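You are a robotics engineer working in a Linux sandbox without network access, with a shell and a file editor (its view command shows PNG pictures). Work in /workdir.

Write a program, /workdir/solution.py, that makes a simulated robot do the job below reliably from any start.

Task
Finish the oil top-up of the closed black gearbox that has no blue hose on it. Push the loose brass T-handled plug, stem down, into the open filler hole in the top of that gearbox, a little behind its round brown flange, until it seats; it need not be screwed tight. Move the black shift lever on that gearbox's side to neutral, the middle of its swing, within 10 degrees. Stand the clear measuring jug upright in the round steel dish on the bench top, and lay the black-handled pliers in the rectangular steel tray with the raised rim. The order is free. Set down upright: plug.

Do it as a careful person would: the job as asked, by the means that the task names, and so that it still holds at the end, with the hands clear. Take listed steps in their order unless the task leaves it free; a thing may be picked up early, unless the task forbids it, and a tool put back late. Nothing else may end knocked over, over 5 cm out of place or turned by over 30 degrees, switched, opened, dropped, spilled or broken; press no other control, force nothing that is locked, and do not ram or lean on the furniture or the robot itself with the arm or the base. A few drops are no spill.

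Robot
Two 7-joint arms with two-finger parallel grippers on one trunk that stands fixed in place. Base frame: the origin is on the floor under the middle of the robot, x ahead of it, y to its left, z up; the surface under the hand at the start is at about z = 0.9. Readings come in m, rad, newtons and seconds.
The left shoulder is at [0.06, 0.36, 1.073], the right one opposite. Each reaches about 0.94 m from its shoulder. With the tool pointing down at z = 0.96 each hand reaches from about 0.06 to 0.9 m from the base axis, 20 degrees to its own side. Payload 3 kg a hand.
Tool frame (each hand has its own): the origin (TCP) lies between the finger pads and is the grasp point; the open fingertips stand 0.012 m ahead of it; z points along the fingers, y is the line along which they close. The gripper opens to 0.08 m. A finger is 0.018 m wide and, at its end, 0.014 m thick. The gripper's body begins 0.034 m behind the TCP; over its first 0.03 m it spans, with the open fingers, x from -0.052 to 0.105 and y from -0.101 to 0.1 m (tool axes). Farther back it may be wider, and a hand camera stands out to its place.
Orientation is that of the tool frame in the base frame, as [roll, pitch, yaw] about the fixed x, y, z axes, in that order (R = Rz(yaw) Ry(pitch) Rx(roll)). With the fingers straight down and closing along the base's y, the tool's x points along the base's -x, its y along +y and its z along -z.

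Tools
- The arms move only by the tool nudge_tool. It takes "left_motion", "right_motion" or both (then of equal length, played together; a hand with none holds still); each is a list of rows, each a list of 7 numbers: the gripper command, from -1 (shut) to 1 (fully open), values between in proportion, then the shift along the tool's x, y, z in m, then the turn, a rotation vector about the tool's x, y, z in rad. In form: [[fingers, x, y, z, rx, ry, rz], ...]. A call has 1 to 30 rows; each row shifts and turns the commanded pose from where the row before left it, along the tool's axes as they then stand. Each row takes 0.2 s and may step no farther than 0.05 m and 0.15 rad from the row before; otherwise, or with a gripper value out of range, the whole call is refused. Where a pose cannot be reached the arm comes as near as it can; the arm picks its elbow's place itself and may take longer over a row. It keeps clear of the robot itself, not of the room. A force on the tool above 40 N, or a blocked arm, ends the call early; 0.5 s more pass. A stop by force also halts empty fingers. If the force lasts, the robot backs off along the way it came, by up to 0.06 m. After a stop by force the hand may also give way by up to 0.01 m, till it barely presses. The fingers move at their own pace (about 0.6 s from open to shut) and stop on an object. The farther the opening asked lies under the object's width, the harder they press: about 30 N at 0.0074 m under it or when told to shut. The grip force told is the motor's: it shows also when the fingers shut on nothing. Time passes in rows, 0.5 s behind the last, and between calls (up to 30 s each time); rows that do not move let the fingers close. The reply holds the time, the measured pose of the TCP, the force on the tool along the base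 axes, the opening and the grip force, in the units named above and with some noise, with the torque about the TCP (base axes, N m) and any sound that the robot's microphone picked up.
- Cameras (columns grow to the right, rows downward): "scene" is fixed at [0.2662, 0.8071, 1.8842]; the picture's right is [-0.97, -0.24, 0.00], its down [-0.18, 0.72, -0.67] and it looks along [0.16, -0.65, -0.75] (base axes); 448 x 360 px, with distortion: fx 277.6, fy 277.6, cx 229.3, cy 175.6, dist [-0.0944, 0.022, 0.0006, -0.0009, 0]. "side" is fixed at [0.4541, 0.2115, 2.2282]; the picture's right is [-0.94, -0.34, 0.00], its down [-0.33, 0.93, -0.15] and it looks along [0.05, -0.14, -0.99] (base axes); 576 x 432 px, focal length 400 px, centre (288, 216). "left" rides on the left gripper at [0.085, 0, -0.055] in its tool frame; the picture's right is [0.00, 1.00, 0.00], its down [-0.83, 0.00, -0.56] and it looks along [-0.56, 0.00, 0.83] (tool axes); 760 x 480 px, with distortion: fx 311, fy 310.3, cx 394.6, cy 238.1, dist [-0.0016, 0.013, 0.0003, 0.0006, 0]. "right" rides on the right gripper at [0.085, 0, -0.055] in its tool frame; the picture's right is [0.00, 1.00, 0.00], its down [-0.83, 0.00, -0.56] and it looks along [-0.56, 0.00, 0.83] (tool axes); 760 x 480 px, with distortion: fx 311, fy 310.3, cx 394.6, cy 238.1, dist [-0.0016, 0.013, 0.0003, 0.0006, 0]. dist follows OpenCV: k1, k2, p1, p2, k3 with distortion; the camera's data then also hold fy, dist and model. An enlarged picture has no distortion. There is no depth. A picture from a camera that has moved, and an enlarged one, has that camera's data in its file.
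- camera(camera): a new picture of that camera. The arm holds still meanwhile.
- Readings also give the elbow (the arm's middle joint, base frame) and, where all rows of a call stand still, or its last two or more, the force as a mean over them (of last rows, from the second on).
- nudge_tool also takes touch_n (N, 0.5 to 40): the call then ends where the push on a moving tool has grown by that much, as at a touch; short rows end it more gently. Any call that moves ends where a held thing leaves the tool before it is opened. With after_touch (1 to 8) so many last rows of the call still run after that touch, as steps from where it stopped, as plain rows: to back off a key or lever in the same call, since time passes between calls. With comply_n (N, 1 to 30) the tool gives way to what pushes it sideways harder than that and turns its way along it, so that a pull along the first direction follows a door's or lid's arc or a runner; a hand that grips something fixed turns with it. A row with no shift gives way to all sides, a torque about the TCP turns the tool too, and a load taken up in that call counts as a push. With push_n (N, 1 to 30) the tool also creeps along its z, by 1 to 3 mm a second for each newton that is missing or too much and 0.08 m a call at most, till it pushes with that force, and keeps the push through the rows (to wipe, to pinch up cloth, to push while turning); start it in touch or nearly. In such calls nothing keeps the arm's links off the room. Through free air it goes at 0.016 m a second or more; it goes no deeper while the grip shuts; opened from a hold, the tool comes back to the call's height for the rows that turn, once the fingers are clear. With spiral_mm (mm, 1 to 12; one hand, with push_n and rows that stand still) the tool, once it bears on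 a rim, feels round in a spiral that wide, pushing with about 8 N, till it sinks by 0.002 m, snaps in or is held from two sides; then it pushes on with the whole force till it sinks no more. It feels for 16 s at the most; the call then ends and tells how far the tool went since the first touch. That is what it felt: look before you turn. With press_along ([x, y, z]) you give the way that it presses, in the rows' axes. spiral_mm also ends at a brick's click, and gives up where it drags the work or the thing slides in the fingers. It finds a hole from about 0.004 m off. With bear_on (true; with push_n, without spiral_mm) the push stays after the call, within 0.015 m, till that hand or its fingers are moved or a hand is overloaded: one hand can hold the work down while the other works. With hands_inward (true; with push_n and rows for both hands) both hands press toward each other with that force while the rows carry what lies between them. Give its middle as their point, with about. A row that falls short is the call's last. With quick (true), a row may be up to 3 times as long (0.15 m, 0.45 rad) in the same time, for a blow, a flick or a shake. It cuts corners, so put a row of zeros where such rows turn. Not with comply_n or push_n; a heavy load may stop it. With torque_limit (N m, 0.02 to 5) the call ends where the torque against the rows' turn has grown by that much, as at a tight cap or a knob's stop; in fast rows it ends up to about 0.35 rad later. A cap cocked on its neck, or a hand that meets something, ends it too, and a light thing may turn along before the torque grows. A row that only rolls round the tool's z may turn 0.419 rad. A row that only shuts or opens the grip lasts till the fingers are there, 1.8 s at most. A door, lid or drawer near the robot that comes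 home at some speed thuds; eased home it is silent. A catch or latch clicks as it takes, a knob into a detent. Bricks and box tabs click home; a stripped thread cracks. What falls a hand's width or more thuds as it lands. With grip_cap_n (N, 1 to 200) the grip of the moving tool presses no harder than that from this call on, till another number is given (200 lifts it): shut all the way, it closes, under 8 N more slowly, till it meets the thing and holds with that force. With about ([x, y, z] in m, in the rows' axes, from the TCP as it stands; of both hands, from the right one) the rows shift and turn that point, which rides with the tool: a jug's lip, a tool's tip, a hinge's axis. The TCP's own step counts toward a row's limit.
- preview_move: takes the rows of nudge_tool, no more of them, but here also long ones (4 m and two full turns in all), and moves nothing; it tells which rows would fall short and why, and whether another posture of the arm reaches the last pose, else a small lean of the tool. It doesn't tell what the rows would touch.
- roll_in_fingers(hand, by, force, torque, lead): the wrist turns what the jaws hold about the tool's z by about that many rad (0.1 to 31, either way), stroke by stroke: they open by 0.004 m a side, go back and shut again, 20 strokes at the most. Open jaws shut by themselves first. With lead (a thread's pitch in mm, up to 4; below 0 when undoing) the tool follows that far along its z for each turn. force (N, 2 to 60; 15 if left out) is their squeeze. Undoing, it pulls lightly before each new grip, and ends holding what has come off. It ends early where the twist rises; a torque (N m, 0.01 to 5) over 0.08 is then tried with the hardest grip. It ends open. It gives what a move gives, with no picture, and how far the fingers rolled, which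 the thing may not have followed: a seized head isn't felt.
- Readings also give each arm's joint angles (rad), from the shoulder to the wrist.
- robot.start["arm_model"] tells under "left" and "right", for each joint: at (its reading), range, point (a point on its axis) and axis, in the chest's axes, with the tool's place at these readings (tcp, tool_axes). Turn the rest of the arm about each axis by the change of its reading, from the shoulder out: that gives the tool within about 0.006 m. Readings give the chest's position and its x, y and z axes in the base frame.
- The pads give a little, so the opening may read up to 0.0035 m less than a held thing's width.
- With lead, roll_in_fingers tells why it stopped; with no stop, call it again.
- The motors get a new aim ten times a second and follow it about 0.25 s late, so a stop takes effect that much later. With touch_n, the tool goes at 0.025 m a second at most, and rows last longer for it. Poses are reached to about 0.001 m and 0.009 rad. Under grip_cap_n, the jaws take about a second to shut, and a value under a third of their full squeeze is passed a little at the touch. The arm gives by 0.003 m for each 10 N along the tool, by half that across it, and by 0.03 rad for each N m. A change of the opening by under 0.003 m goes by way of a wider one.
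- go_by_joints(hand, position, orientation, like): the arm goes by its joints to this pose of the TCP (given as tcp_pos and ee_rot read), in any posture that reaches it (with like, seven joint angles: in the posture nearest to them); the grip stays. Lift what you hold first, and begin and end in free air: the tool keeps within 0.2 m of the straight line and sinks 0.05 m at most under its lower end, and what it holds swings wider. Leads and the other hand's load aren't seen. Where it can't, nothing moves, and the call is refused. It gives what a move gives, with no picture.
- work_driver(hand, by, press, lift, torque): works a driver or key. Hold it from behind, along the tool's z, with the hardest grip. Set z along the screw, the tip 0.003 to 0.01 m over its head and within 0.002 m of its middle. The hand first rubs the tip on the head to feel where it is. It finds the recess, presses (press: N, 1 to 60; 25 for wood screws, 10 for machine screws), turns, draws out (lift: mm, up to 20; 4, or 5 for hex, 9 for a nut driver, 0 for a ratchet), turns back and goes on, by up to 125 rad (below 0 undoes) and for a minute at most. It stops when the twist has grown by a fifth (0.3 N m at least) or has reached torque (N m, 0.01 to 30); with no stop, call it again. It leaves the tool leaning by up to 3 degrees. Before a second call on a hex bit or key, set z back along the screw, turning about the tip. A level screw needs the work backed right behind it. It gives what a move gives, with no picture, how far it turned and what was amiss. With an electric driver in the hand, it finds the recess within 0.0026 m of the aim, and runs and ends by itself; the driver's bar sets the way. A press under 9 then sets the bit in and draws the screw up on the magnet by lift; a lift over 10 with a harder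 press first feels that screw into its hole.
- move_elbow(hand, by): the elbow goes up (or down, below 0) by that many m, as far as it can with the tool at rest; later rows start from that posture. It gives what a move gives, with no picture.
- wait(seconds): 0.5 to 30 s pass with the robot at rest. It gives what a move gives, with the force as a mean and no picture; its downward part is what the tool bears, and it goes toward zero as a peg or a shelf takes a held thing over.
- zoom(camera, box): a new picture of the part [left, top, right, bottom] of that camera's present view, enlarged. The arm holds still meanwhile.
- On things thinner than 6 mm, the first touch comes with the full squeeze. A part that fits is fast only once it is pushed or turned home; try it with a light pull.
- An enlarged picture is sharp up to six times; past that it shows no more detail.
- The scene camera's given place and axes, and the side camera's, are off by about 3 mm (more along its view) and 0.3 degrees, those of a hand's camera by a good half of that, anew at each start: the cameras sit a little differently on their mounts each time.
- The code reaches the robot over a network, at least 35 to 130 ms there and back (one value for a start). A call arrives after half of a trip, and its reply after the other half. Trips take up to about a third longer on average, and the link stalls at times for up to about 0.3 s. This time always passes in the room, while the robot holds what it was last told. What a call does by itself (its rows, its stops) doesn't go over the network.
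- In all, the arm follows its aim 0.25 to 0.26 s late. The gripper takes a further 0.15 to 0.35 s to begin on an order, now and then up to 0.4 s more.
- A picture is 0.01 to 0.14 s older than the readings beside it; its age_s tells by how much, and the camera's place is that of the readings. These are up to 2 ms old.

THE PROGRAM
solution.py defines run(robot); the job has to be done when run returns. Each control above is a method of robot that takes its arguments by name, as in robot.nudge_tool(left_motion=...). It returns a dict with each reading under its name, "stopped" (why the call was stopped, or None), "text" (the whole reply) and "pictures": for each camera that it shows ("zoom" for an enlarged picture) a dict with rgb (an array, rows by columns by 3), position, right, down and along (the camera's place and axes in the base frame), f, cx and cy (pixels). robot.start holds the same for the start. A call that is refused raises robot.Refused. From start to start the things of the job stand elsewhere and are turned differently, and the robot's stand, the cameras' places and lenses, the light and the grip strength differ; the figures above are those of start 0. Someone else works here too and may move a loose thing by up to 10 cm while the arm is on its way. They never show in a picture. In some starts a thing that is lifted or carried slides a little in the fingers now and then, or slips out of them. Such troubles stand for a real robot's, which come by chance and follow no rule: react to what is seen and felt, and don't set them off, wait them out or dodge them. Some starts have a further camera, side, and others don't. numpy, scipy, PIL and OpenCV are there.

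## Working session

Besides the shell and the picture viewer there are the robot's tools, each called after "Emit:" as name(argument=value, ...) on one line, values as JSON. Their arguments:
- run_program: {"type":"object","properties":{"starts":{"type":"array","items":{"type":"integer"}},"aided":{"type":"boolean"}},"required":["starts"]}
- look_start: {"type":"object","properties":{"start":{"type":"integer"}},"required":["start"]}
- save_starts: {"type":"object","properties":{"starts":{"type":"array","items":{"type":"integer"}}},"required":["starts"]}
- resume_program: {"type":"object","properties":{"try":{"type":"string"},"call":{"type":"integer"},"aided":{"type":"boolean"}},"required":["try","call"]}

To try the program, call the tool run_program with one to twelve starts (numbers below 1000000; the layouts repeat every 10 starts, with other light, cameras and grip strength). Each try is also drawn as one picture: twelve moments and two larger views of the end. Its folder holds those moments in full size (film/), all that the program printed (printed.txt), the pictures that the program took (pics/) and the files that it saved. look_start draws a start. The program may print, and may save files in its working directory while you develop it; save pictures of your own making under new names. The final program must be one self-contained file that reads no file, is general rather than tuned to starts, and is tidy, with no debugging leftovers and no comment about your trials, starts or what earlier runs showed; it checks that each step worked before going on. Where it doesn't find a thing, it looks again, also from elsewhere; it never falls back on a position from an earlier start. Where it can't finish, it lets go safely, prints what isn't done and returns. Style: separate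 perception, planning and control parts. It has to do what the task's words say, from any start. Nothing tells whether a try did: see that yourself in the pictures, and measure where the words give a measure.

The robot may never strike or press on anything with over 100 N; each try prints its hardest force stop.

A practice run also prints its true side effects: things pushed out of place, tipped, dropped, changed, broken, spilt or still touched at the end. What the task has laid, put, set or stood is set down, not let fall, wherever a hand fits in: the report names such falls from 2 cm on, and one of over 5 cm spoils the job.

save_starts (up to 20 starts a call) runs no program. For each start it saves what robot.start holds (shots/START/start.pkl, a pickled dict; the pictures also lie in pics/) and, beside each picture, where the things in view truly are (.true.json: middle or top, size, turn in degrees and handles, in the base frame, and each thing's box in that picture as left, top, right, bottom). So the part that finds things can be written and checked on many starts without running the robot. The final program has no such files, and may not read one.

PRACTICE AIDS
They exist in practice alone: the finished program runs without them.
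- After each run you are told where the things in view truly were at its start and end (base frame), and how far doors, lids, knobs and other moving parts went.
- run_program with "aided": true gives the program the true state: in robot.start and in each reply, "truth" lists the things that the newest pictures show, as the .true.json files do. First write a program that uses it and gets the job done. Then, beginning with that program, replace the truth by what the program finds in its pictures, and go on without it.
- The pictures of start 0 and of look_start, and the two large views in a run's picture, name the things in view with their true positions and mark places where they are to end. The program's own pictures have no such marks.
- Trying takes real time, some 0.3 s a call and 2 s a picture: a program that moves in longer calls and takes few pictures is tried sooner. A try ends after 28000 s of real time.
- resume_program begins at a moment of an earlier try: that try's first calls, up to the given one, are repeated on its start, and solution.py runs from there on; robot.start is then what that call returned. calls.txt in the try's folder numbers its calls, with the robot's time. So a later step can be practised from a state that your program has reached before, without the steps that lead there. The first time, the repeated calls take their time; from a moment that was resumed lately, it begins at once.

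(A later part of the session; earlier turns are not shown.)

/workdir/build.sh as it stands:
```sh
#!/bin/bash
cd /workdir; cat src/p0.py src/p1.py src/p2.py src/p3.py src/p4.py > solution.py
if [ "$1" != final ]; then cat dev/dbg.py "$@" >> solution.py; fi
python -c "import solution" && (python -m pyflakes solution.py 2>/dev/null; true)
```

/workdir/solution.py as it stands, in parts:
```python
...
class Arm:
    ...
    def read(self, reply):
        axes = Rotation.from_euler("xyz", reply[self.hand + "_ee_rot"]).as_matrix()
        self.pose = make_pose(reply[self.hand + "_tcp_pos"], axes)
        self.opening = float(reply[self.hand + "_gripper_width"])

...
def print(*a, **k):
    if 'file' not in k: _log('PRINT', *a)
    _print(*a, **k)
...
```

Emit:
run_program(starts=[1,6,2,9], aided=true)

```text
start 1: the program ran to its end; ended at 446 s after 260 calls; force stops 0; side effects: none; picture: runs/037_start1/film.png
truly, at the start (base frame, m): oil filler plug middle [0.39, 0.1, 0.918], turned -90.0 degrees; bolted gearbox middle [0.636, -0.02, 1.065], turned 90.0 degrees; bolted shift lever middle [0.565, -0.118, 1.171], turned to 31.9 degrees (shut -32.0, open 32.0); measuring jug middle [0.27, -0.122, 0.972], turned -90.0 degrees; parts dish top [0.62, -0.314, 0.914], turned -57.0 degrees; circlip pliers middle [0.522, 0.319, 0.905], turned -90.0 degrees; drying tray top [0.336, 0.28, 0.901], turned 15.0 degrees; outer mounting bolt middle [0.65, 0.183, 1.149], turned to 0.0 degrees (shut 0.0, open 9474.0); bolt shank middle [0.65, 0.157, 1.149], slid to 0.0 (shut 0.0, open 0.042); bolted output coupling middle [0.47, -0.04, 1.112], turned to 0.0 degrees (shut 0.0, open 360.0); clutch spring middle [0.812, 0.247, 1.189], turned -82.0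 degrees; clutch spring middle [0.8, 0.337, 1.195], turned -82.0 degrees; clutch spring middle [0.815, 0.225, 1.165], turned -82.0 degrees; clutch spring middle [0.796, 0.363, 1.174], turned -82.0 degrees
truly, at the end (base frame, m): oil filler plug middle [0.39, 0.1, 0.918], turned -90.0 degrees; bolted gearbox middle [0.636, -0.02, 1.065], turned 90.0 degrees; bolted shift lever middle [0.565, -0.118, 1.171], turned to 31.9 degrees (shut -32.0, open 32.0); measuring jug middle [0.27, -0.122, 0.972], turned -90.0 degrees; parts dish top [0.62, -0.314, 0.914], turned -57.0 degrees; circlip pliers middle [0.339, 0.266, 0.909], turned -158.0 degrees; drying tray top [0.336, 0.279, 0.901], turned 15.0 degrees; pliers handle middle [0.345, 0.301, 0.91], turned to -0.0 degrees (shut 0.0, open 14.0); drying tray middle [0.336, 0.279, 0.909], turned 15.0 degrees; neutral switch middle [0.589, 0.253, 0.91], turned -135.0 degrees; breather middle [0.592, 0.233, 0.907], turned 37.0 degrees; washer middle [0.59, 0.212, 0.901], turned -90.0 degrees; pump drive gear middle [0.611, 0.304, 0.907], turned -96.0 degrees; nut middle [0.606, 0.209, 0.903], turned -80.0 degrees; pump ring gear middle [0.616, 0.304, 0.907], turned -95.0 degrees; shift arm middle [0.63, 0.22, 0.908], turned -109.0 degrees
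truly, parts that move: bolted shift lever turns from -32 (shut) to 32 (open) degrees: 31.9 at the start, 31.9 to 31.9 on the way, 31.9 at the end; outer mounting bolt turns from 0 (shut) to 9474 (open) degrees: 0 at the start, 0 to 0 on the way, 0 at the end; bolt shank slides from 0 (shut) to 42 (open) mm: 0 at the start, 0 to 0 on the way, 0 at the end; bolted output coupling turns from 0 (shut) to 360 (open) degrees: 0 at the start, 0 to 0 on the way, 0 at the end; inner mounting bolt turns from 0 (shut) to 14283 (open) degrees: 0 at the start, 0 to 0 on the way, 0 at the end; bolt shank slides from 0 (shut) to 63 (open) mm: 0 at the start, 0 to 0 on the way, 0 at the end; bolted input shaft turns from 0 (shut) to 360 (open) degrees: 0 at the start, 0 to 0 on the way, 0 at the end; pliers handle turns from 0 (shut) to 14 (open) degrees: -0 at the start, -0 to 1.6 on the way, -0 at the end
round 0 tilt 12 True
round 1 tilt 0 True
pliers: stopped in row 5 (left hand): the held thing left the tool; the commanded pose is now the measured one
round 2 tilt 27 True
round 3 tilt 0 True

start 6: the program ran to its end; ended at 390 s after 249 calls; force stops 0; side effects: none; picture: runs/037_start6/film.png
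truly, at the start (base frame, m): oil filler plug middle [0.39, 0.15, 0.918], turned -90.0 degrees; bolted gearbox middle [0.636, 0.03, 1.065], turned 90.0 degrees; bolted shift lever middle [0.565, -0.067, 1.171], turned to 31.9 degrees (shut -32.0, open 32.0); measuring jug middle [0.338, -0.207, 0.972], turned -91.0 degrees; parts dish top [0.53, -0.348, 0.914], turned 157.0 degrees; circlip pliers middle [0.521, 0.369, 0.905], turned -90.0 degrees; drying tray top [0.345, 0.454, 0.901], turned 89.0 degrees; bolted output coupling middle [0.47, 0.01, 1.112], turned to 0.0 degrees (shut 0.0, open 360.0); bolt shank middle [0.65, 0.207, 1.149], slid to 0.0 (shut 0.0, open 0.042); outer mounting bolt middle [0.65, 0.233, 1.149], turned to 0.0 degrees (shut 0.0, open 9474.0); bolt shank middle [0.65, -0.12, 1.148], slid to 0.0 (shut 0.0, open 0.063); inner mounting bolt middle [0.65, -0.157, 1.148], turned to 0.0 degrees (shut 0.0, open 14283.0); clutch spring middle [0.812, 0.297, 1.189], turned -82.0 degrees; clutch spring middle [0.815, 0.275, 1.165], turned -82.0 degrees; clutch spring middle [0.799, 0.387, 1.195], turned -82.0 degrees
truly, at the end (base frame, m): oil filler plug middle [0.39, 0.15, 0.918], turned -90.0 degrees; bolted gearbox middle [0.636, 0.03, 1.065], turned 90.0 degrees; bolted shift lever middle [0.565, -0.067, 1.171], turned to 31.9 degrees (shut -32.0, open 32.0); measuring jug middle [0.338, -0.207, 0.972], turned -91.0 degrees; parts dish top [0.53, -0.348, 0.914], turned 157.0 degrees; circlip pliers middle [0.332, 0.452, 0.909], turned 96.0 degrees; drying tray top [0.347, 0.454, 0.901], turned 89.0 degrees; pliers handle middle [0.363, 0.437, 0.91], turned to -0.0 degrees (shut 0.0, open 14.0); drying tray middle [0.347, 0.454, 0.909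], turned 89.0 degrees; neutral switch middle [0.589, 0.304, 0.91], turned -135.0 degrees; pump drive gear middle [0.611, 0.354, 0.907], turned -96.0 degrees; pump ring gear middle [0.616, 0.354, 0.907], turned -95.0 degrees; breather middle [0.592, 0.283, 0.907], turned 37.0 degrees; washer middle [0.59, 0.262, 0.901], turned -90.0 degrees; cap nut middle [0.593, 0.248, 0.904], turned -90.0 degrees; nut middle [0.606, 0.259, 0.903], turned -80.0 degrees
truly, parts that move: bolted shift lever turns from -32 (shut) to 32 (open) degrees: 31.9 at the start, 31.9 to 31.9 on the way, 31.9 at the end; bolted output coupling turns from 0 (shut) to 360 (open) degrees: 0 at the start, 0 to 0 on the way, 0 at the end; bolt shank slides from 0 (shut) to 42 (open) mm: 0 at the start, 0 to 0 on the way, 0 at the end; outer mounting bolt turns from 0 (shut) to 9474 (open) degrees: 0 at the start, 0 to 0 on the way, 0 at the end; bolt shank slides from 0 (shut) to 63 (open) mm: 0 at the start, 0 to 0 on the way, 0 at the end; inner mounting bolt turns from 0 (shut) to 14283 (open) degrees: 0 at the start, 0 to 0 on the way, 0 at the end; pliers handle turns from 0 (shut) to 14 (open) degrees: -0 at the start, -0 to 2.7 on the way, -0 at the end
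round 0 tilt 23 True
round 1 tilt 13 True
round 2 tilt 4 True
round 3 tilt 18 True

start 2: the program ran to its end; ended at 438 s after 276 calls; force stops 0; side effects: none; picture: runs/037_start2/film.png
truly, at the start (base frame, m): oil filler plug middle [0.44, 0.2, 0.918], turned -90.0 degrees; bolted gearbox middle [0.686, 0.08, 1.065], turned 90.0 degrees; bolted shift lever middle [0.615, -0.018, 1.171], turned to 31.9 degrees (shut -32.0, open 32.0); measuring jug middle [0.35, -0.194, 0.972], turned -8.0 degrees; parts dish top [0.672, -0.245, 0.914], turned 101.0 degrees; circlip pliers middle [0.572, 0.419, 0.905], turned -90.0 degrees; drying tray top [0.373, 0.48, 0.901], turned -7.0 degrees; bolted output coupling middle [0.52, 0.06, 1.112], turned to 0.0 degrees (shut 0.0, open 360.0)
truly, at the end (base frame, m): oil filler plug middle [0.44, 0.2, 0.918], turned -90.0 degrees; bolted gearbox middle [0.686, 0.08, 1.065], turned 90.0 degrees; bolted shift lever middle [0.615, -0.018, 1.171], turned to 31.9 degrees (shut -32.0, open 32.0); measuring jug middle [0.35, -0.194, 0.972], turned -8.0 degrees; parts dish top [0.672, -0.245, 0.914], turned 101.0 degrees; circlip pliers middle [0.371, 0.493, 0.909], turned 0.0 degrees; drying tray top [0.374, 0.48, 0.901], turned -7.0 degrees; pliers handle middle [0.353, 0.463, 0.91], turned to -0.0 degrees (shut 0.0, open 14.0); drying tray middle [0.374, 0.48, 0.909], turned -7.0 degrees; neutral switch middle [0.639, 0.353, 0.91], turned -135.0 degrees; pump drive gear middle [0.661, 0.404, 0.907], turned -96.0 degrees; pump ring gear middle [0.666, 0.404, 0.907], turned -95.0 degrees; breather middle [0.642, 0.333, 0.907], turned 37.0 degrees; washer middle [0.64, 0.312, 0.901], turned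 -90.0 degrees; cap nut middle [0.643, 0.298, 0.904], turned -90.0 degrees; nut middle [0.656, 0.309, 0.903], turned -80.0 degrees
truly, parts that move: bolted shift lever turns from -32 (shut) to 32 (open) degrees: 31.9 at the start, 31.9 to 31.9 on the way, 31.9 at the end; bolted output coupling turns from 0 (shut) to 360 (open) degrees: 0 at the start, 0 to 0 on the way, 0 at the end; outer mounting bolt turns from 0 (shut) to 9474 (open) degrees: 0 at the start, 0 to 0 on the way, 0 at the end; bolt shank slides from 0 (shut) to 42 (open) mm: 0 at the start, 0 to 0 on the way, 0 at the end; inner mounting bolt turns from 0 (shut) to 14283 (open) degrees: 0 at the start, 0 to 0 on the way, 0 at the end; bolt shank slides from 0 (shut) to 63 (open) mm: 0 at the start, 0 to 0 on the way, 0 at the end; hosed input shaft turns from 0 (shut) to 360 (open) degrees: -0 at the start, -0 to -0 on the way, -0 at the end; pliers handle turns from 0 (shut) to 14 (open) degrees: -0 at the start, -0 to 2.3 on the way, -0 at the end
round 0 tilt 20 True
round 1 tilt 24 True
round 2 tilt 17 True
round 3 tilt 6 True

start 9: the program ran to its end; ended at 447 s after 290 calls; force stops 0; side effects: none; picture: runs/037_start9/film.png
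truly, at the start (base frame, m): oil filler plug middle [0.44, 0.2, 0.918], turned -90.0 degrees; bolted gearbox middle [0.686, 0.08, 1.065], turned 90.0 degrees; bolted shift lever middle [0.615, -0.018, 1.171], turned to 31.9 degrees (shut -32.0, open 32.0); measuring jug middle [0.386, -0.092, 0.972], turned 137.0 degrees; parts dish top [0.6, -0.23, 0.914], turned -80.0 degrees; circlip pliers middle [0.572, 0.419, 0.905], turned -90.0 degrees; drying tray top [0.38, 0.454, 0.901], turned 28.0 degrees; bolted output coupling middle [0.52, 0.06, 1.112], turned to 0.0 degrees (shut 0.0, open 360.0)
truly, at the end (base frame, m): oil filler plug middle [0.44, 0.2, 0.918], turned -90.0 degrees; bolted gearbox middle [0.686, 0.08, 1.065], turned 90.0 degrees; bolted shift lever middle [0.615, -0.018, 1.171], turned to 31.9 degrees (shut -32.0, open 32.0); measuring jug middle [0.386, -0.092, 0.972], turned 137.0 degrees; parts dish top [0.6, -0.23, 0.914], turned -80.0 degrees; circlip pliers middle [0.369, 0.465, 0.909], turned 34.0 degrees; drying tray top [0.38, 0.453, 0.901], turned 28.0 degrees; pliers handle middle [0.371, 0.43, 0.91], turned to -0.0 degrees (shut 0.0, open 14.0); drying tray middle [0.38, 0.453, 0.909], turned 28.0 degrees; neutral switch middle [0.639, 0.353, 0.91], turned -135.0 degrees; pump drive gear middle [0.661, 0.404, 0.907], turned -96.0 degrees; pump ring gear middle [0.666, 0.404, 0.907], turned -95.0 degrees; breather middle [0.642, 0.333, 0.907], turned 37.0 degrees; washer middle [0.64, 0.312, 0.901], turned -90.0 degrees; cap nut middle [0.643, 0.298, 0.904], turned -90.0 degrees; nut middle [0.656, 0.309, 0.903], turned -80.0 degrees
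truly, parts that move: bolted shift lever turns from -32 (shut) to 32 (open) degrees: 31.9 at the start, 31.9 to 31.9 on the way, 31.9 at the end; bolted output coupling turns from 0 (shut) to 360 (open) degrees: 0 at the start, 0 to 0 on the way, 0 at the end; outer mounting bolt turns from 0 (shut) to 9474 (open) degrees: 0 at the start, 0 to 0 on the way, 0 at the end; bolt shank slides from 0 (shut) to 42 (open) mm: 0 at the start, 0 to 0 on the way, 0 at the end; inner mounting bolt turns from 0 (shut) to 14283 (open) degrees: 0 at the start, 0 to 0 on the way, 0 at the end; bolt shank slides from 0 (shut) to 63 (open) mm: 0 at the start, 0 to 0 on the way, 0 at the end; heater dial turns from 0 (shut) to 90 (open) degrees: 0 at the start, 0 to 0 on the way, 0 at the end; pliers handle turns from 0 (shut) to 14 (open) degrees: -0 at the start, -0 to 2.2 on the way, -0 at the end
round 0 tilt 28 True
round 1 tilt 13 True
pliers: the fingers did not close on the pliers
round 2 tilt 8 True
setup the pliers slipped out of the fingers
round 3 tilt 0 True
```

```bash
cd /workdir; d=$(ls -d runs/*_start76); echo $d; for x in $d; do grep -v "  fit \|sight" $x/log.txt | sed -n 14,48p | cut -c1-220; done; grep -l "^jug:" runs/*/printed.txt | while read f; do echo "$f: $(grep '^jug:' $f | head -2 | cut -c1-90 | tr '\n' '|')"; done
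```

```text
runs/023_start76
[ 28  39.0] lever 0.84 0.6 true 0.1
[ 28  39.0] plans_to_goal jug 12 [('r', 1.91, 93), ('r', 2.2, 79), ('r', 2.32, 85), ('r', 2.34, 108)] 0.4s
[ 30  42.3]    mv r 8  [ 0.2718 -0.1957  1.1316] w 0.0506 j7 -0.894  
[ 32  44.7]    mv r 4  [ 0.277  -0.1959  1.0666] w 0.0506 j7 -0.909  
[ 34  47.9]    mv r 10 {'touch_n': 3} [ 0.2806 -0.1967  1.022 ] w 0.0506 j7 -0.909  
[ 36  49.6]    mv r 1 {'grip_cap_n': 200} [ 0.2806 -0.1967  1.0222] w 0.004 j7 -0.916  
[ 37  51.2]    mv r 5  [ 0.2764 -0.1967  1.0765] w 0.004 j7 -0.92  
[ 39  52.2]    mv r 1  [ 0.2767 -0.1966  1.0911] w 0.0042 j7 -0.92  
[ 40  53.4]    mv r 11  [ 0.3007 -0.2101  1.09  ] w 0.0 j7 -0.901 STOP stopped in row 3 (right hand): the held thing left the tool; the commanded pose is now the measured one ['heard: thud']
[ 40  53.4] PRINT jug: stopped in row 3 (right hand): the held thing left the tool; the commanded pose is now the measured one
[ 41  54.6]    mv r 1 {'grip_cap_n': 200} [ 0.2989 -0.2097  1.0903] w 0.0249 j7 -0.899  
[ 42  57.1]    mv r 9 {'touch_n': 8} [ 0.2957 -0.2099  1.1353] w 0.0249 j7 -0.901  
[ 43  60.5]    mv r 14  [ 0.3077 -0.2702  1.3703] w 0.0249 j7 0.253  
[ 44  62.1]    mv r 1 {'grip_cap_n': 200} [ 0.3076 -0.2702  1.3702] w 0.08 j7 0.251  
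[ 51  70.4]    mv r 5  [ 0.4675 -0.2007  1.3708] w 0.08 j7 0.332  
[ 52  72.5]    mv l 5  [0.4688 0.2004 1.3702] w 0.0799 j7 0.326  
[ 57  80.9]    mv l 6  [0.2483 0.1413 1.3003] w 0.0799 j7 0.527  
[ 58  82.7]    mv r 6  [ 0.2482 -0.1401  1.2994] w 0.08 j7 0.541  
[ 63  92.5]    mv r 10  [ 0.4181 -0.4611  1.3301] w 0.08 j7 -0.143  
[ 64  95.1]    mv l 10  [0.4168 0.4613 1.3295] w 0.0799 j7 -0.148  
[ 70  95.1] plans_to_goal jug 20 [('r', 1.88, -26), ('r', 2.09, -12), ('r', 2.28, -41), ('r', 2.34, 1)] 0.5s
[ 71 105.0]    mv l 6  [0.3075 0.2711 1.3693] w 0.0799 j7 0.251  
[ 73 107.0]    mv r 6  [ 0.47   -0.3768  1.1298] w 0.0498 j7 0.443  
[ 74 107.0] PRINT jug: no jug where expected
[ 75 109.1]    mv r 1 {'grip_cap_n': 200} [ 0.4702 -0.3767  1.1298] w 0.0649 j7 0.44  
[ 76 111.6]    mv r 9 {'touch_n': 8} [ 0.4697 -0.3791  1.1747] w 0.0649 j7 0.442  
[ 77 113.7]    mv r 7  [ 0.3082 -0.2707  1.3708] w 0.0649 j7 0.314  
[ 78 114.9]    mv r 1 {'grip_cap_n': 200} [ 0.3083 -0.2711  1.3701] w 0.0799 j7 0.312  
[ 85 123.7]    mv l 5  [0.4681 0.2006 1.3696] w 0.0799 j7 0.332  
[ 86 125.3]    mv r 5  [ 0.4696 -0.2003  1.3709] w 0.0799 j7 0.358  
[ 92 134.6]    mv r 6  [ 0.2473 -0.1399  1.2995] w 0.0799 j7 0.613  
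[ 93 136.6]    mv l 6  [0.247  0.1397 1.2993] w 0.0799 j7 0.557  
[ 98 146.1]    mv l 10  [0.4189 0.4611 1.3293] w 0.0799 j7 -0.131  
[ 99 148.8]    mv r 10  [ 0.4175 -0.461   1.3304] w 0.0799 j7 -0.084  
[106 148.8] plans_to_goal jug 10 [('r', 1.86, 50), ('r', 1.98, 42), ('r', 2.07, 64), ('r', 2.1, 27)] 0.2s
runs/015_start28/printed.txt: jug: the jug does not come to rest in the dish|jug: the jug cannot be seen any more|
runs/021_start50/printed.txt: jug: the jug slipped out of the fingers|
runs/021_start51/printed.txt: jug: the jug slipped out of the fingers|jug: no jug where expected|
runs/021_start52/printed.txt: jug: the jug slipped out of the fingers|
runs/021_start53/printed.txt: jug: the jug slipped out of the fingers|jug: no jug where expected|
runs/021_start55/printed.txt: jug: the jug did not come to rest in the dish|jug: no dish where expected|
runs/023_start76/printed.txt: jug: stopped in row 3 (right hand): the held thing left the tool; the commanded pose is no|jug: no jug where expected|
runs/030_start114/printed.txt: jug: no jug where expected|
runs/030_start115/printed.txt: jug: the jug slipped out of the fingers|
runs/030_start119/printed.txt: jug: no jug where expected|jug: no jug where expected|
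```

```bash
cd /workdir; ./build.sh final; awk 'length>120 {print FILENAME": "FNR}' solution.py; python - <<'EOF'
import ast,re
src=open('/workdir/solution.py').read(); t=ast.parse(src)
names=[]
for n in ast.walk(t):
    if isinstance(n,(ast.FunctionDef,ast.ClassDef)): names.append(n.name)
for n in t.body:
    if isinstance(n,ast.Assign):
        for x in ast.walk(n.targets[0]):
            if isinstance(x,ast.Name): names.append(x.id)
    if isinstance(n,(ast.Import,ast.ImportFrom)): names+=[a.asname or a.name for a in n.names]
print([n for n in set(names) if len(re.findall(r'\b'+n+r'\b',src))<2], len(src.splitlines()))
EOF
cp solution.py dev/final_038.py; rm -rf src_038; cp -r src src_038; diff <(cat dev/final_030.py) solution.py | grep -c '^[<>]'
```

```text
[] 1469
279
```

Emit:
run_program(starts=[120,121,122,123,124,125,126,127,128,129])

```text
start 120: the program ran to its end; ended at 240 s after 174 calls; force stops 0; side effects: none; picture: runs/038_start120/film.png
truly, at the start (base frame, m): oil filler plug middle [0.44, 0.15, 0.918], turned -90.0 degrees; bolted gearbox middle [0.686, 0.03, 1.065], turned 90.0 degrees; bolted shift lever middle [0.615, -0.068, 1.171], turned to 31.9 degrees (shut -32.0, open 32.0); measuring jug middle [0.402, -0.18, 0.972], turned -129.0 degrees; parts dish top [0.611, -0.368, 0.914], turned -177.0 degrees; circlip pliers middle [0.572, 0.369, 0.905], turned -90.0 degrees; drying tray top [0.4, 0.416, 0.901], turned 94.0 degrees; bolted output coupling middle [0.52, 0.01, 1.112], turned to 0.0 degrees (shut 0.0, open 360.0); inner mounting bolt middle [0.7, -0.157, 1.148], turned to 0.0 degrees (shut 0.0, open 14283.0); bolt shank middle [0.7, -0.12, 1.148], slid to 0.0 (shut 0.0, open 0.063)
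truly, at the end (base frame, m): oil filler plug middle [0.617, 0.046, 1.208], turned 91.0 degrees; bolted gearbox middle [0.686, 0.03, 1.065], turned 90.0 degrees; bolted shift lever middle [0.611, -0.068, 1.172], turned to 0.0 degrees (shut -32.0, open 32.0); measuring jug middle [0.6, -0.377, 0.986], turned -134.0 degrees; parts dish top [0.611, -0.368, 0.914], turned -177.0 degrees; circlip pliers middle [0.416, 0.422, 0.909], turned -78.0 degrees; drying tray top [0.4, 0.416, 0.901], turned 94.0 degrees; bolted output coupling middle [0.52, 0.01, 1.112], turned to 0.0 degrees (shut 0.0, open 360.0); outer mounting bolt middle [0.7, 0.233, 1.149], turned to 0.0 degrees (shut 0.0, open 9474.0)
truly, parts that move: bolted shift lever turns from -32 (shut) to 32 (open) degrees: 31.9 at the start, 0 to 31.9 on the way, 0 at the end; bolted output coupling turns from 0 (shut) to 360 (open) degrees: 0 at the start, 0 to 0 on the way, 0 at the end; inner mounting bolt turns from 0 (shut) to 14283 (open) degrees: 0 at the start, 0 to 0 on the way, 0 at the end; bolt shank slides from 0 (shut) to 63 (open) mm: 0 at the start, 0 to 0 on the way, 0 at the end; outer mounting bolt turns from 0 (shut) to 9474 (open) degrees: 0 at the start, 0 to 0 on the way, 0 at the end; bolt shank slides from 0 (shut) to 42 (open) mm: 0 at the start, 0 to 0 on the way, 0 at the end; bolted input shaft turns from 0 (shut) to 360 (open) degrees: 0 at the start, 0 to 0 on the way, 0 at the end; spanners drawer slides from 0 (shut) to 400 (open) mm: 0 at the start, 0 to 0 on the way, 0 at the end
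plug: the plug slipped out of the fingers

start 121: the program ran to its end; ended at 185 s after 129 calls; force stops 0; side effects: none; picture: runs/038_start121/film.png
truly, at the start (base frame, m): oil filler plug middle [0.39, 0.1, 0.918], turned -90.0 degrees; bolted gearbox middle [0.636, -0.02, 1.065], turned 90.0 degrees; bolted shift lever middle [0.565, -0.117, 1.171], turned to 31.9 degrees (shut -32.0, open 32.0); measuring jug middle [0.27, -0.122, 0.972], turned -90.0 degrees; parts dish top [0.62, -0.314, 0.914], turned -57.0 degrees; circlip pliers middle [0.521, 0.319, 0.905], turned -90.0 degrees; drying tray top [0.336, 0.28, 0.901], turned 15.0 degrees; bolted output coupling middle [0.47, -0.04, 1.112], turned to 0.0 degrees (shut 0.0, open 360.0); bolt shank middle [0.65, 0.157, 1.149], slid to 0.0 (shut 0.0, open 0.042); outer mounting bolt middle [0.65, 0.183, 1.149], turned to 0.0 degrees (shut 0.0, open 9474.0); bolt shank middle [0.65, -0.17, 1.148], slid to 0.0 (shut 0.0, open 0.063); inner mounting bolt middle [0.65, -0.207, 1.148], turned to 0.0 degrees (shut 0.0, open 14283.0)
truly, at the end (base frame, m): oil filler plug middle [0.567, -0.004, 1.208], turned -88.0 degrees; bolted gearbox middle [0.636, -0.02, 1.065], turned 90.0 degrees; bolted shift lever middle [0.561, -0.117, 1.172], turned to -0.0 degrees (shut -32.0, open 32.0); measuring jug middle [0.607, -0.325, 0.986], turned -134.0 degrees; parts dish top [0.62, -0.314, 0.914], turned -57.0 degrees; circlip pliers middle [0.341, 0.267, 0.909], turned -158.0 degrees; drying tray top [0.336, 0.28, 0.901], turned 15.0 degrees; bolted output coupling middle [0.47, -0.04, 1.112], turned to 0.0 degrees (shut 0.0, open 360.0); inner mounting bolt middle [0.65,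 -0.207, 1.148], turned to 0.0 degrees (shut 0.0, open 14283.0); outer mounting bolt middle [0.65, 0.183, 1.149], turned to 0.0 degrees (shut 0.0, open 9474.0); bolt shank middle [0.65, -0.17, 1.148], slid to 0.0 (shut 0.0, open 0.063); bolt shank middle [0.65, 0.157, 1.149], slid to 0.0 (shut 0.0, open 0.042)
truly, parts that move: bolted shift lever turns from -32 (shut) to 32 (open) degrees: 31.9 at the start, -0.1 to 31.9 on the way, -0 at the end; bolted output coupling turns from 0 (shut) to 360 (open) degrees: 0 at the start, 0 to 0 on the way, 0 at the end; bolt shank slides from 0 (shut) to 42 (open) mm: 0 at the start, 0 to 0 on the way, 0 at the end; outer mounting bolt turns from 0 (shut) to 9474 (open) degrees: 0 at the start, 0 to 0 on the way, 0 at the end; bolt shank slides from 0 (shut) to 63 (open) mm: 0 at the start, 0 to 0 on the way, 0 at the end; inner mounting bolt turns from 0 (shut) to 14283 (open) degrees: 0 at the start, 0 to 0 on the way, 0 at the end; bolted input shaft turns from 0 (shut) to 360 (open) degrees: 0 at the start, 0 to 0 on the way, 0 at the end; spanners drawer slides from 0 (shut) to 400 (open) mm: 0 at the start, 0 to 0 on the way, 0 at the end

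start 122: the program ran to its end; ended at 213 s after 144 calls; force stops 0; side effects: none; picture: runs/038_start122/film.png
truly, at the start (base frame, m): oil filler plug middle [0.44, 0.2, 0.918], turned -90.0 degrees; bolted gearbox middle [0.686, 0.08, 1.065], turned 90.0 degrees; bolted shift lever middle [0.615, -0.018, 1.171], turned to 31.9 degrees (shut -32.0, open 32.0); measuring jug middle [0.35, -0.194, 0.972], turned -8.0 degrees; parts dish top [0.672, -0.245, 0.914], turned 101.0 degrees; circlip pliers middle [0.572, 0.419, 0.905], turned -90.0 degrees; drying tray top [0.373, 0.48, 0.901], turned -7.0 degrees; bolted output coupling middle [0.52, 0.06, 1.112], turned to 0.0 degrees (shut 0.0, open 360.0)
truly, at the end (base frame, m): oil filler plug middle [0.617, 0.096, 1.208], turned -88.0 degrees; bolted gearbox middle [0.686, 0.08, 1.065], turned 90.0 degrees; bolted shift lever middle [0.611, -0.018, 1.172], turned to -0.0 degrees (shut -32.0, open 32.0); measuring jug middle [0.662, -0.255, 0.986], turned -137.0 degrees; parts dish top [0.672, -0.245, 0.914], turned 101.0 degrees; circlip pliers middle [0.376, 0.464, 0.909], turned -180.0 degrees; drying tray top [0.373, 0.48, 0.901], turned -7.0 degrees; bolted output coupling middle [0.52, 0.06, 1.112], turned to 0.0 degrees (shut 0.0, open 360.0); bolt shank middle [0.7, 0.256, 1.149], slid to 0.0 (shut 0.0, open 0.042); outer mounting bolt middle [0.7, 0.283, 1.149], turned to 0.0 degrees (shut 0.0, open 9474.0)
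truly, parts that move: bolted shift lever turns from -32 (shut) to 32 (open) degrees: 31.9 at the start, -0.1 to 31.9 on the way, -0 at the end; bolted output coupling turns from 0 (shut) to 360 (open) degrees: 0 at the start, 0 to 0 on the way, 0 at the end; bolt shank slides from 0 (shut) to 42 (open) mm: 0 at the start, 0 to 0 on the way, 0 at the end; outer mounting bolt turns from 0 (shut) to 9474 (open) degrees: 0 at the start, 0 to 0 on the way, 0 at the end; bolt shank slides from 0 (shut) to 63 (open) mm: 0 at the start, 0 to 0 on the way, 0 at the end; inner mounting bolt turns from 0 (shut) to 14283 (open) degrees: 0 at the start, 0 to 0 on the way, 0 at the end; bolted input shaft turns from 0 (shut) to 360 (open) degrees: 0 at the start, 0 to 0 on the way, 0 at the end; heater dial turns from 0 (shut) to 90 (open) degrees: 0 at the start, 0 to 0 on the way, 0 at the end

start 123: the program ran to its end; ended at 166 s after 120 calls; force stops 0; side effects: none; picture: runs/038_start123/film.png
truly, at the start (base frame, m): oil filler plug middle [0.44, 0.0, 0.918], turned -90.0 degrees; bolted gearbox middle [0.686, -0.12, 1.065], turned 90.0 degrees; bolted shift lever middle [0.615, -0.217, 1.171], turned to 31.9 degrees (shut -32.0, open 32.0); measuring jug middle [0.372, -0.318, 0.972], turned 71.0 degrees; parts dish top [0.623, -0.459, 0.914], turned -153.0 degrees; circlip pliers middle [0.571, 0.219, 0.905], turned -90.0 degrees; drying tray top [0.42, 0.194, 0.901], turned -83.0 degrees; outer mounting bolt middle [0.7, 0.083, 1.149], turned to 0.0 degrees (shut 0.0, open 9474.0); bolt shank middle [0.7, 0.057, 1.149], slid to 0.0 (shut 0.0, open 0.042); bolted output coupling middle [0.52, -0.14, 1.112], turned to 0.0 degrees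 (shut 0.0, open 360.0)
truly, at the end (base frame, m): oil filler plug middle [0.617, -0.104, 1.208], turned -89.0 degrees; bolted gearbox middle [0.686, -0.12, 1.065], turned 90.0 degrees; bolted shift lever middle [0.611, -0.217, 1.172], turned to 0.0 degrees (shut -32.0, open 32.0); measuring jug middle [0.609, -0.446, 0.986], turned 133.0 degrees; parts dish top [0.623, -0.459, 0.914], turned -153.0 degrees; circlip pliers middle [0.435, 0.199, 0.909], turned -76.0 degrees; drying tray top [0.42, 0.194, 0.901], turned -83.0 degrees; bolted output coupling middle [0.52, -0.14, 1.112], turned to 0.0 degrees (shut 0.0, open 360.0); bolt shank middle [0.7, -0.27, 1.148], slid to 0.0 (shut 0.0, open 0.063); inner mounting bolt middle [0.7, -0.307, 1.148], turned to 0.0 degrees (shut 0.0, open 14283.0)
truly, parts that move: bolted shift lever turns from -32 (shut) to 32 (open) degrees: 31.9 at the start, 0 to 31.9 on the way, 0 at the end; outer mounting bolt turns from 0 (shut) to 9474 (open) degrees: 0 at the start, 0 to 0 on the way, 0 at the end; bolt shank slides from 0 (shut) to 42 (open) mm: 0 at the start, 0 to 0 on the way, 0 at the end; bolted output coupling turns from 0 (shut) to 360 (open) degrees: 0 at the start, 0 to 0 on the way, 0 at the end; bolt shank slides from 0 (shut) to 63 (open) mm: 0 at the start, 0 to 0 on the way, 0 at the end; inner mounting bolt turns from 0 (shut) to 14283 (open) degrees: 0 at the start, 0 to 0 on the way, 0 at the end; bolted input shaft turns from 0 (shut) to 360 (open) degrees: 0 at the start, 0 to 0 on the way, 0 at the end; spanners drawer slides from 0 (shut) to 400 (open) mm: 0 at the start, 0 to 0 on the way, 0 at the end

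start 124: the program ran to its end; ended at 175 s after 126 calls; force stops 0; side effects: none; picture: runs/038_start124/film.png
truly, at the start (base frame, m): oil filler plug middle [0.39, 0.15, 0.918], turned -90.0 degrees; bolted gearbox middle [0.636, 0.03, 1.065], turned 90.0 degrees; bolted shift lever middle [0.565, -0.067, 1.171], turned to 31.9 degrees (shut -32.0, open 32.0); measuring jug middle [0.291, -0.18, 0.972], turned -3.0 degrees; parts dish top [0.549, -0.299, 0.914], turned 85.0 degrees; circlip pliers middle [0.521, 0.369, 0.905], turned -90.0 degrees; drying tray top [0.347, 0.283, 0.901], turned -176.0 degrees; bolted output coupling middle [0.47, 0.01, 1.112], turned to 0.0 degrees (shut 0.0, open 360.0)
truly, at the end (base frame, m): oil filler plug middle [0.567, 0.046, 1.208], turned -89.0 degrees; bolted gearbox middle [0.636, 0.03, 1.065], turned 90.0 degrees; bolted shift lever middle [0.561, -0.067, 1.172], turned to -0.0 degrees (shut -32.0, open 32.0); measuring jug middle [0.536, -0.29, 0.986], turned 137.0 degrees; parts dish top [0.549, -0.299, 0.914], turned 85.0 degrees; circlip pliers middle [0.347, 0.267, 0.909], turned -169.0 degrees; drying tray top [0.347, 0.283, 0.901], turned -176.0 degrees; bolted output coupling middle [0.47, 0.01, 1.112], turned to 0.0 degrees (shut 0.0, open 360.0); outer mounting bolt middle [0.65, 0.233, 1.149], turned to 0.0 degrees (shut 0.0, open 9474.0); bolt shank middle [0.65, 0.207, 1.149], slid to 0.0 (shut 0.0, open 0.042); inner mounting bolt middle [0.65, -0.157, 1.148], turned to 0.0 degrees (shut 0.0, open 14283.0); bolt shank middle [0.65, -0.12, 1.148], slid to 0.0 (shut 0.0, open 0.063)
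truly, parts that move: bolted shift lever turns from -32 (shut) to 32 (open) degrees: 31.9 at the start, -0.1 to 31.9 on the way, -0 at the end; bolted output coupling turns from 0 (shut) to 360 (open) degrees: 0 at the start, 0 to 0 on the way, 0 at the end; inner mounting bolt turns from 0 (shut) to 14283 (open) degrees: 0 at the start, 0 to 0 on the way, 0 at the end; bolt shank slides from 0 (shut) to 63 (open) mm: 0 at the start, 0 to 0 on the way, 0 at the end; outer mounting bolt turns from 0 (shut) to 9474 (open) degrees: 0 at the start, 0 to 0 on the way, 0 at the end; bolt shank slides from 0 (shut) to 42 (open) mm: 0 at the start, 0 to 0 on the way, 0 at the end; bolted input shaft turns from 0 (shut) to 360 (open) degrees: 0 at the start, 0 to 0 on the way, 0 at the end; spanners drawer slides from 0 (shut) to 400 (open) mm: 0 at the start, 0 to 0 on the way, 0 at the end

start 125: the program ran to its end; ended at 378 s after 249 calls; force stops 0; side effects: none; picture: runs/038_start125/film.png
truly, at the start (base frame, m): oil filler plug middle [0.44, 0.2, 0.918], turned -90.0 degrees; bolted gearbox middle [0.686, 0.08, 1.065], turned 90.0 degrees; bolted shift lever middle [0.615, -0.017, 1.171], turned to 31.9 degrees (shut -32.0, open 32.0); measuring jug middle [0.44, -0.122, 0.972], turned 98.0 degrees; parts dish top [0.665, -0.194, 0.914], turned -163.0 degrees; circlip pliers middle [0.571, 0.419, 0.905], turned -90.0 degrees; drying tray top [0.41, 0.505, 0.901], turned 96.0 degrees; inner mounting bolt middle [0.7, -0.107, 1.148], turned to 0.0 degrees (shut 0.0, open 14283.0); bolted output coupling middle [0.52, 0.06, 1.112], turned to 0.0 degrees (shut 0.0, open 360.0); bolt shank middle [0.7, -0.07, 1.148], slid to 0.0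 (shut 0.0, open 0.063)
truly, at the end (base frame, m): oil filler plug middle [0.617, 0.096, 1.208], turned -29.0 degrees; bolted gearbox middle [0.686, 0.08, 1.065], turned 90.0 degrees; bolted shift lever middle [0.611, -0.017, 1.172], turned to -0.0 degrees (shut -32.0, open 32.0); measuring jug middle [0.654, -0.184, 0.986], turned 140.0 degrees; parts dish top [0.665, -0.194, 0.914], turned -163.0 degrees; circlip pliers middle [0.422, 0.51, 0.909], turned -78.0 degrees; drying tray top [0.41, 0.505, 0.901], turned 96.0 degrees; bolted output coupling middle [0.52, 0.06, 1.112], turned to 0.0 degrees (shut 0.0, open 360.0); bolt shank middle [0.7, 0.257, 1.149], slid to 0.0 (shut 0.0, open 0.042); outer mounting bolt middle [0.7, 0.283, 1.149], turned to 0.0 degrees (shut 0.0, open 9474.0)
truly, parts that move: bolted shift lever turns from -32 (shut) to 32 (open) degrees: 31.9 at the start, -0.1 to 31.9 on the way, -0 at the end; inner mounting bolt turns from 0 (shut) to 14283 (open) degrees: 0 at the start, 0 to 0 on the way, 0 at the end; bolted output coupling turns from 0 (shut) to 360 (open) degrees: 0 at the start, 0 to 0 on the way, 0 at the end; bolt shank slides from 0 (shut) to 63 (open) mm: 0 at the start, 0 to 0 on the way, 0 at the end; outer mounting bolt turns from 0 (shut) to 9474 (open) degrees: 0 at the start, 0 to 0 on the way, 0 at the end; bolt shank slides from 0 (shut) to 42 (open) mm: 0 at the start, 0 to 0 on the way, 0 at the end; bolted input shaft turns from 0 (shut) to 360 (open) degrees: 0 at the start, 0 to 0 on the way, 0 at the end; heater dial turns from 0 (shut) to 90 (open) degrees: 0 at the start, 0 to 0 on the way, 0 at the end
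pliers: no pliers where expected
plug: stopped in row 12 (left hand): the held thing left the tool; the commanded pose is now the measured one
plug: stopped in row 8 (left hand): the held thing left the tool; the commanded pose is now the measured one

start 126: the program ran to its end; ended at 581 s after 385 calls; force stops 0; side effects: oil jug tipped; oil jug is still touched; oil jug was dropped, not set down; measuring jug was let fall 14 cm into its place; picture: runs/038_start126/film.png
truly, at the start (base frame, m): oil filler plug middle [0.39, 0.15, 0.918], turned -90.0 degrees; bolted gearbox middle [0.636, 0.03, 1.065], turned 90.0 degrees; bolted shift lever middle [0.565, -0.068, 1.171], turned to 31.9 degrees (shut -32.0, open 32.0); measuring jug middle [0.338, -0.207, 0.972], turned -91.0 degrees; parts dish top [0.53, -0.348, 0.914], turned 157.0 degrees; circlip pliers middle [0.522, 0.369, 0.905], turned -90.0 degrees; drying tray top [0.345, 0.454, 0.901], turned 89.0 degrees; bolted output coupling middle [0.47, 0.01, 1.112], turned to 0.0 degrees (shut 0.0, open 360.0); bolt shank middle [0.65, -0.12, 1.148], slid to 0.0 (shut 0.0, open 0.063); inner mounting bolt middle [0.65, -0.157, 1.148], turned to 0.0 degrees (shut 0.0, open 14283.0); bolt shank middle [0.65, 0.207, 1.149], slid to 0.0 (shut 0.0, open 0.042); outer mounting bolt middle [0.65, 0.233, 1.149], turned to 0.0 degrees (shut 0.0, open 9474.0)
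truly, at the end (base frame, m): oil filler plug middle [0.567, 0.046, 1.208], turned -92.0 degrees; bolted gearbox middle [0.636, 0.03, 1.065], turned 90.0 degrees; bolted shift lever middle [0.561, -0.068, 1.172], turned to -0.0 degrees (shut -32.0, open 32.0); measuring jug middle [0.13, -0.199, 0.793], turned 53.0 degrees; parts dish top [0.53, -0.348, 0.914], turned 157.0 degrees; circlip pliers middle [0.392, 0.458, 0.909], turned -85.0 degrees; drying tray top [0.345, 0.454, 0.901], turned 89.0 degrees; bolted output coupling middle [0.47, 0.01, 1.112], turned to 0.0 degrees (shut 0.0, open 360.0); outer mounting bolt middle [0.65, 0.233, 1.149], turned to 0.0 degrees (shut 0.0, open 9474.0); bolt shank middle [0.65, 0.207, 1.149], slid to 0.0 (shut 0.0, open 0.042); inner mounting bolt middle [0.65, -0.157, 1.148], turned to 0.0 degrees (shut 0.0, open 14283.0); bolt shank middle [0.65, -0.12, 1.148], slid to 0.0 (shut 0.0, open 0.063)
truly, parts that move: bolted shift lever turns from -32 (shut) to 32 (open) degrees: 31.9 at the start, 0 to 31.9 on the way, -0 at the end; bolted output coupling turns from 0 (shut) to 360 (open) degrees: 0 at the start, 0 to 0 on the way, 0 at the end; bolt shank slides from 0 (shut) to 63 (open) mm: 0 at the start, 0 to 0 on the way, 0 at the end; inner mounting bolt turns from 0 (shut) to 14283 (open) degrees: 0 at the start, 0 to 0 on the way, 0 at the end; bolt shank slides from 0 (shut) to 42 (open) mm: 0 at the start, 0 to 0 on the way, 0 at the end; outer mounting bolt turns from 0 (shut) to 9474 (open) degrees: 0 at the start, 0 to 0 on the way, 0 at the end; bolted input shaft turns from 0 (shut) to 360 (open) degrees: 0 at the start, 0 to 0 on the way, 0 at the end; spanners drawer slides from 0 (shut) to 400 (open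) mm: 0 at the start, 0 to 0 on the way, -0 at the end
jug: stopped in row 8 (right hand): the held thing left the tool; the commanded pose is now the measured one
jug: no jug where expected
jug: no jug where expected
jug: no jug where expected
jug: no jug where expected
jug: no jug where expected
jug: no jug where expected
jug: no jug where expected
Not done: the jug does not stand in the dish

start 127: the program ran to its end; ended at 180 s after 139 calls; force stops 0; side effects: none; picture: runs/038_start127/film.png
truly, at the start (base frame, m): oil filler plug middle [0.44, 0.0, 0.918], turned -90.0 degrees; bolted gearbox middle [0.686, -0.12, 1.065], turned 90.0 degrees; bolted shift lever middle [0.615, -0.218, 1.171], turned to 31.9 degrees (shut -32.0, open 32.0); measuring jug middle [0.444, -0.181, 0.972], turned -77.0 degrees; parts dish top [0.651, -0.411, 0.914], turned 127.0 degrees; circlip pliers middle [0.572, 0.219, 0.905], turned -90.0 degrees; drying tray top [0.383, 0.43, 0.901], turned 116.0 degrees; bolted output coupling middle [0.52, -0.14, 1.112], turned to 0.0 degrees (shut 0.0, open 360.0); bolt shank middle [0.7, -0.27, 1.148], slid to 0.0 (shut 0.0, open 0.063); inner mounting bolt middle [0.7, -0.307, 1.148], turned to 0.0 degrees (shut 0.0, open 14283.0)
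truly, at the end (base frame, m): oil filler plug middle [0.617, -0.104, 1.208], turned -90.0 degrees; bolted gearbox middle [0.686, -0.12, 1.065], turned 90.0 degrees; bolted shift lever middle [0.611, -0.218, 1.172], turned to 0.0 degrees (shut -32.0, open 32.0); measuring jug middle [0.643, -0.419, 0.986], turned -134.0 degrees; parts dish top [0.651, -0.411, 0.914], turned 127.0 degrees; circlip pliers middle [0.393, 0.438, 0.909], turned -58.0 degrees; drying tray top [0.383, 0.43, 0.901], turned 116.0 degrees; bolted output coupling middle [0.52, -0.14, 1.112], turned to 0.0 degrees (shut 0.0, open 360.0)
truly, parts that move: bolted shift lever turns from -32 (shut) to 32 (open) degrees: 31.9 at the start, 0 to 31.9 on the way, 0 at the end; bolted output coupling turns from 0 (shut) to 360 (open) degrees: 0 at the start, 0 to 0 on the way, 0 at the end; bolt shank slides from 0 (shut) to 63 (open) mm: 0 at the start, 0 to 0 on the way, 0 at the end; inner mounting bolt turns from 0 (shut) to 14283 (open) degrees: 0 at the start, 0 to 0 on the way, 0 at the end; bolt shank slides from 0 (shut) to 42 (open) mm: 0 at the start, 0 to 0 on the way, 0 at the end; outer mounting bolt turns from 0 (shut) to 9474 (open) degrees: 0 at the start, 0 to 0 on the way, 0 at the end; bolted input shaft turns from 0 (shut) to 360 (open) degrees: 0 at the start, 0 to 0 on the way, 0 at the end; spanners drawer slides from 0 (shut) to 400 (open) mm: 0 at the start, 0 to 0 on the way, 0 at the end

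start 128: the program ran to its end; ended at 177 s after 127 calls; force stops 0; side effects: none; picture: runs/038_start128/film.png
truly, at the start (base frame, m): oil filler plug middle [0.39, 0.2, 0.918], turned -90.0 degrees; bolted gearbox middle [0.636, 0.08, 1.065], turned 90.0 degrees; bolted shift lever middle [0.565, -0.017, 1.171], turned to 31.9 degrees (shut -32.0, open 32.0); measuring jug middle [0.318, -0.184, 0.972], turned 169.0 degrees; parts dish top [0.622, -0.226, 0.914], turned 16.0 degrees; circlip pliers middle [0.521, 0.419, 0.905], turned -90.0 degrees; drying tray top [0.318, 0.469, 0.901], turned 172.0 degrees; bolted output coupling middle [0.47, 0.06, 1.112], turned to 0.0 degrees (shut 0.0, open 360.0); inner mounting bolt middle [0.65, -0.107, 1.148], turned to 0.0 degrees (shut 0.0, open 14283.0); bolt shank middle [0.65, -0.07, 1.148], slid to 0.0 (shut 0.0, open 0.063)
truly, at the end (base frame, m): oil filler plug middle [0.567, 0.096, 1.208], turned -89.0 degrees; bolted gearbox middle [0.636, 0.08, 1.065], turned 90.0 degrees; bolted shift lever middle [0.561, -0.017, 1.172], turned to 0.0 degrees (shut -32.0, open 32.0); measuring jug middle [0.608, -0.223, 0.986], turned 167.0 degrees; parts dish top [0.622, -0.226, 0.914], turned 16.0 degrees; circlip pliers middle [0.316, 0.457, 0.909], turned 178.0 degrees; drying tray top [0.318, 0.469, 0.901], turned 172.0 degrees; bolted output coupling middle [0.47, 0.06, 1.112], turned to -0.0 degrees (shut 0.0, open 360.0); bolt shank middle [0.65, 0.257, 1.149], slid to 0.0 (shut 0.0, open 0.042); outer mounting bolt middle [0.65, 0.283, 1.149], turned to 0.0 degrees (shut 0.0, open 9474.0); inner mounting bolt middle [0.65, -0.107, 1.148], turned to 0.0 degrees (shut 0.0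, open 14283.0)
truly, parts that move: bolted shift lever turns from -32 (shut) to 32 (open) degrees: 31.9 at the start, 0 to 31.9 on the way, 0 at the end; bolted output coupling turns from 0 (shut) to 360 (open) degrees: 0 at the start, 0 to 0 on the way, -0 at the end; inner mounting bolt turns from 0 (shut) to 14283 (open) degrees: 0 at the start, 0 to 0 on the way, 0 at the end; bolt shank slides from 0 (shut) to 63 (open) mm: 0 at the start, 0 to 0 on the way, 0 at the end; bolt shank slides from 0 (shut) to 42 (open) mm: 0 at the start, 0 to 0 on the way, 0 at the end; outer mounting bolt turns from 0 (shut) to 9474 (open) degrees: 0 at the start, 0 to 0 on the way, 0 at the end; bolted input shaft turns from 0 (shut) to 360 (open) degrees: 0 at the start, 0 to 0 on the way, 0 at the end; heater dial turns from 0 (shut) to 90 (open) degrees: 0 at the start, 0 to 0 on the way, 0 at the end

start 129: the program ran to its end; ended at 173 s after 127 calls; force stops 0; side effects: none; picture: runs/038_start129/film.png
truly, at the start (base frame, m): oil filler plug middle [0.44, 0.2, 0.918], turned -90.0 degrees; bolted gearbox middle [0.686, 0.08, 1.065], turned 90.0 degrees; bolted shift lever middle [0.615, -0.017, 1.171], turned to 31.9 degrees (shut -32.0, open 32.0); measuring jug middle [0.386, -0.092, 0.972], turned 137.0 degrees; parts dish top [0.6, -0.23, 0.914], turned -80.0 degrees; circlip pliers middle [0.571, 0.419, 0.905], turned -90.0 degrees; drying tray top [0.38, 0.454, 0.901], turned 28.0 degrees; bolted output coupling middle [0.52, 0.06, 1.112], turned to 0.0 degrees (shut 0.0, open 360.0); bolt shank middle [0.7, 0.257, 1.149], slid to 0.0 (shut 0.0, open 0.042); outer mounting bolt middle [0.7, 0.283, 1.149], turned to 0.0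 degrees (shut 0.0, open 9474.0)
truly, at the end (base frame, m): oil filler plug middle [0.617, 0.096, 1.208], turned -89.0 degrees; bolted gearbox middle [0.686, 0.08, 1.065], turned 90.0 degrees; bolted shift lever middle [0.611, -0.017, 1.172], turned to 0.0 degrees (shut -32.0, open 32.0); measuring jug middle [0.588, -0.219, 0.986], turned 138.0 degrees; parts dish top [0.6, -0.23, 0.914], turned -80.0 degrees; circlip pliers middle [0.389, 0.44, 0.909], turned -146.0 degrees; drying tray top [0.38, 0.454, 0.901], turned 28.0 degrees; bolted output coupling middle [0.52, 0.06, 1.112], turned to 0.0 degrees (shut 0.0, open 360.0); outer mounting bolt middle [0.7, 0.283, 1.149], turned to 0.0 degrees (shut 0.0, open 9474.0); bolt shank middle [0.7, 0.257, 1.149], slid to 0.0 (shut 0.0, open 0.042)
truly, parts that move: bolted shift lever turns from -32 (shut) to 32 (open) degrees: 31.9 at the start, -0.1 to 31.9 on the way, 0 at the end; bolted output coupling turns from 0 (shut) to 360 (open) degrees: 0 at the start, 0 to 0 on the way, 0 at the end; bolt shank slides from 0 (shut) to 42 (open) mm: 0 at the start, 0 to 0 on the way, 0 at the end; outer mounting bolt turns from 0 (shut) to 9474 (open) degrees: 0 at the start, 0 to 0 on the way, 0 at the end; bolt shank slides from 0 (shut) to 63 (open) mm: 0 at the start, 0 to 0 on the way, 0 at the end; inner mounting bolt turns from 0 (shut) to 14283 (open) degrees: 0 at the start, 0 to 0 on the way, 0 at the end; bolted input shaft turns from 0 (shut) to 360 (open) degrees: 0 at the start, 0 to 0 on the way, 0 at the end; spanners drawer slides from 0 (shut) to 400 (open) mm: 0 at the start, 0 to 0 on the way, 0 at the end
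```

```bash
cd /workdir; sed -n 28,50p runs/038_start126/calls.txt; ls runs/038_start126/pics | head -80 | tr '\n' ' '; ls runs/038_start126/film
```

```text
28 45.5 s nudge_tool
29 46.5 s nudge_tool
30 46.5 s zoom
31 47.4 s preview_move
32 49.8 s nudge_tool
33 49.8 s camera
34 52.1 s nudge_tool
35 52.2 s camera
36 53.4 s nudge_tool
37 57.2 s nudge_tool
38 57.2 s camera
39 58.9 s nudge_tool
40 60.4 s nudge_tool
41 60.5 s preview_move
42 61.3 s nudge_tool
43 63.3 s nudge_tool
44 64.4 s nudge_tool
45 66.8 s nudge_tool
46 69.5 s nudge_tool
47 70.9 s nudge_tool
48 70.9 s camera
49 71.0 s camera
50 75.8 s zoom
000_left.json 000_left.png 000_right.json 000_right.png 000_scene.json 000_scene.png 000_side.json 000_side.png 003_left.json 003_left.png 004_right.json 004_right.png 005_zoom.json 005_zoom.png 006_zoom.json 006_zoom.png 008_zoom.json 008_zoom.png 009_zoom.json 009_zoom.png 010_zoom.json 010_zoom.png 012_zoom.json 012_zoom.png 014_zoom.json 014_zoom.png 015_zoom.json 015_zoom.png 016_zoom.json 016_zoom.png 018_zoom.json 018_zoom.png 019_zoom.json 019_zoom.png 020_zoom.json 020_zoom.png 023_zoom.json 023_zoom.png 037_zoom.json 037_zoom.png 041_right.json 041_right.png 043_right.json 043_right.png 047_right.json 047_right.png 059_left.json 059_left.png 060_right.json 060_right.png 061_zoom.json 061_zoom.png 063_zoom.json 063_zoom.png 064_zoom.json 064_zoom.png 065_zoom.json 065_zoom.png 069_left.json 069_left.png 070_right.json 070_right.png 071_zoom.json 071_zoom.png 073_zoom.json 073_zoom.png 077_left.json 077_left.png 078_right.json 078_right.png 079_zoom.json 079_zoom.png 081_zoom.json 081_zoom.png 082_zoom.json 082_zoom.png 086_left.json 086_left.png 087_right.json 087_right.png 00_0s.png
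01_24s.png
02_50s.png
03_82s.png
04_107s.png
05_133s.png
06_180s.png
07_223s.png
08_283s.png
09_375s.png
10_469s.png
11_581s.png
```

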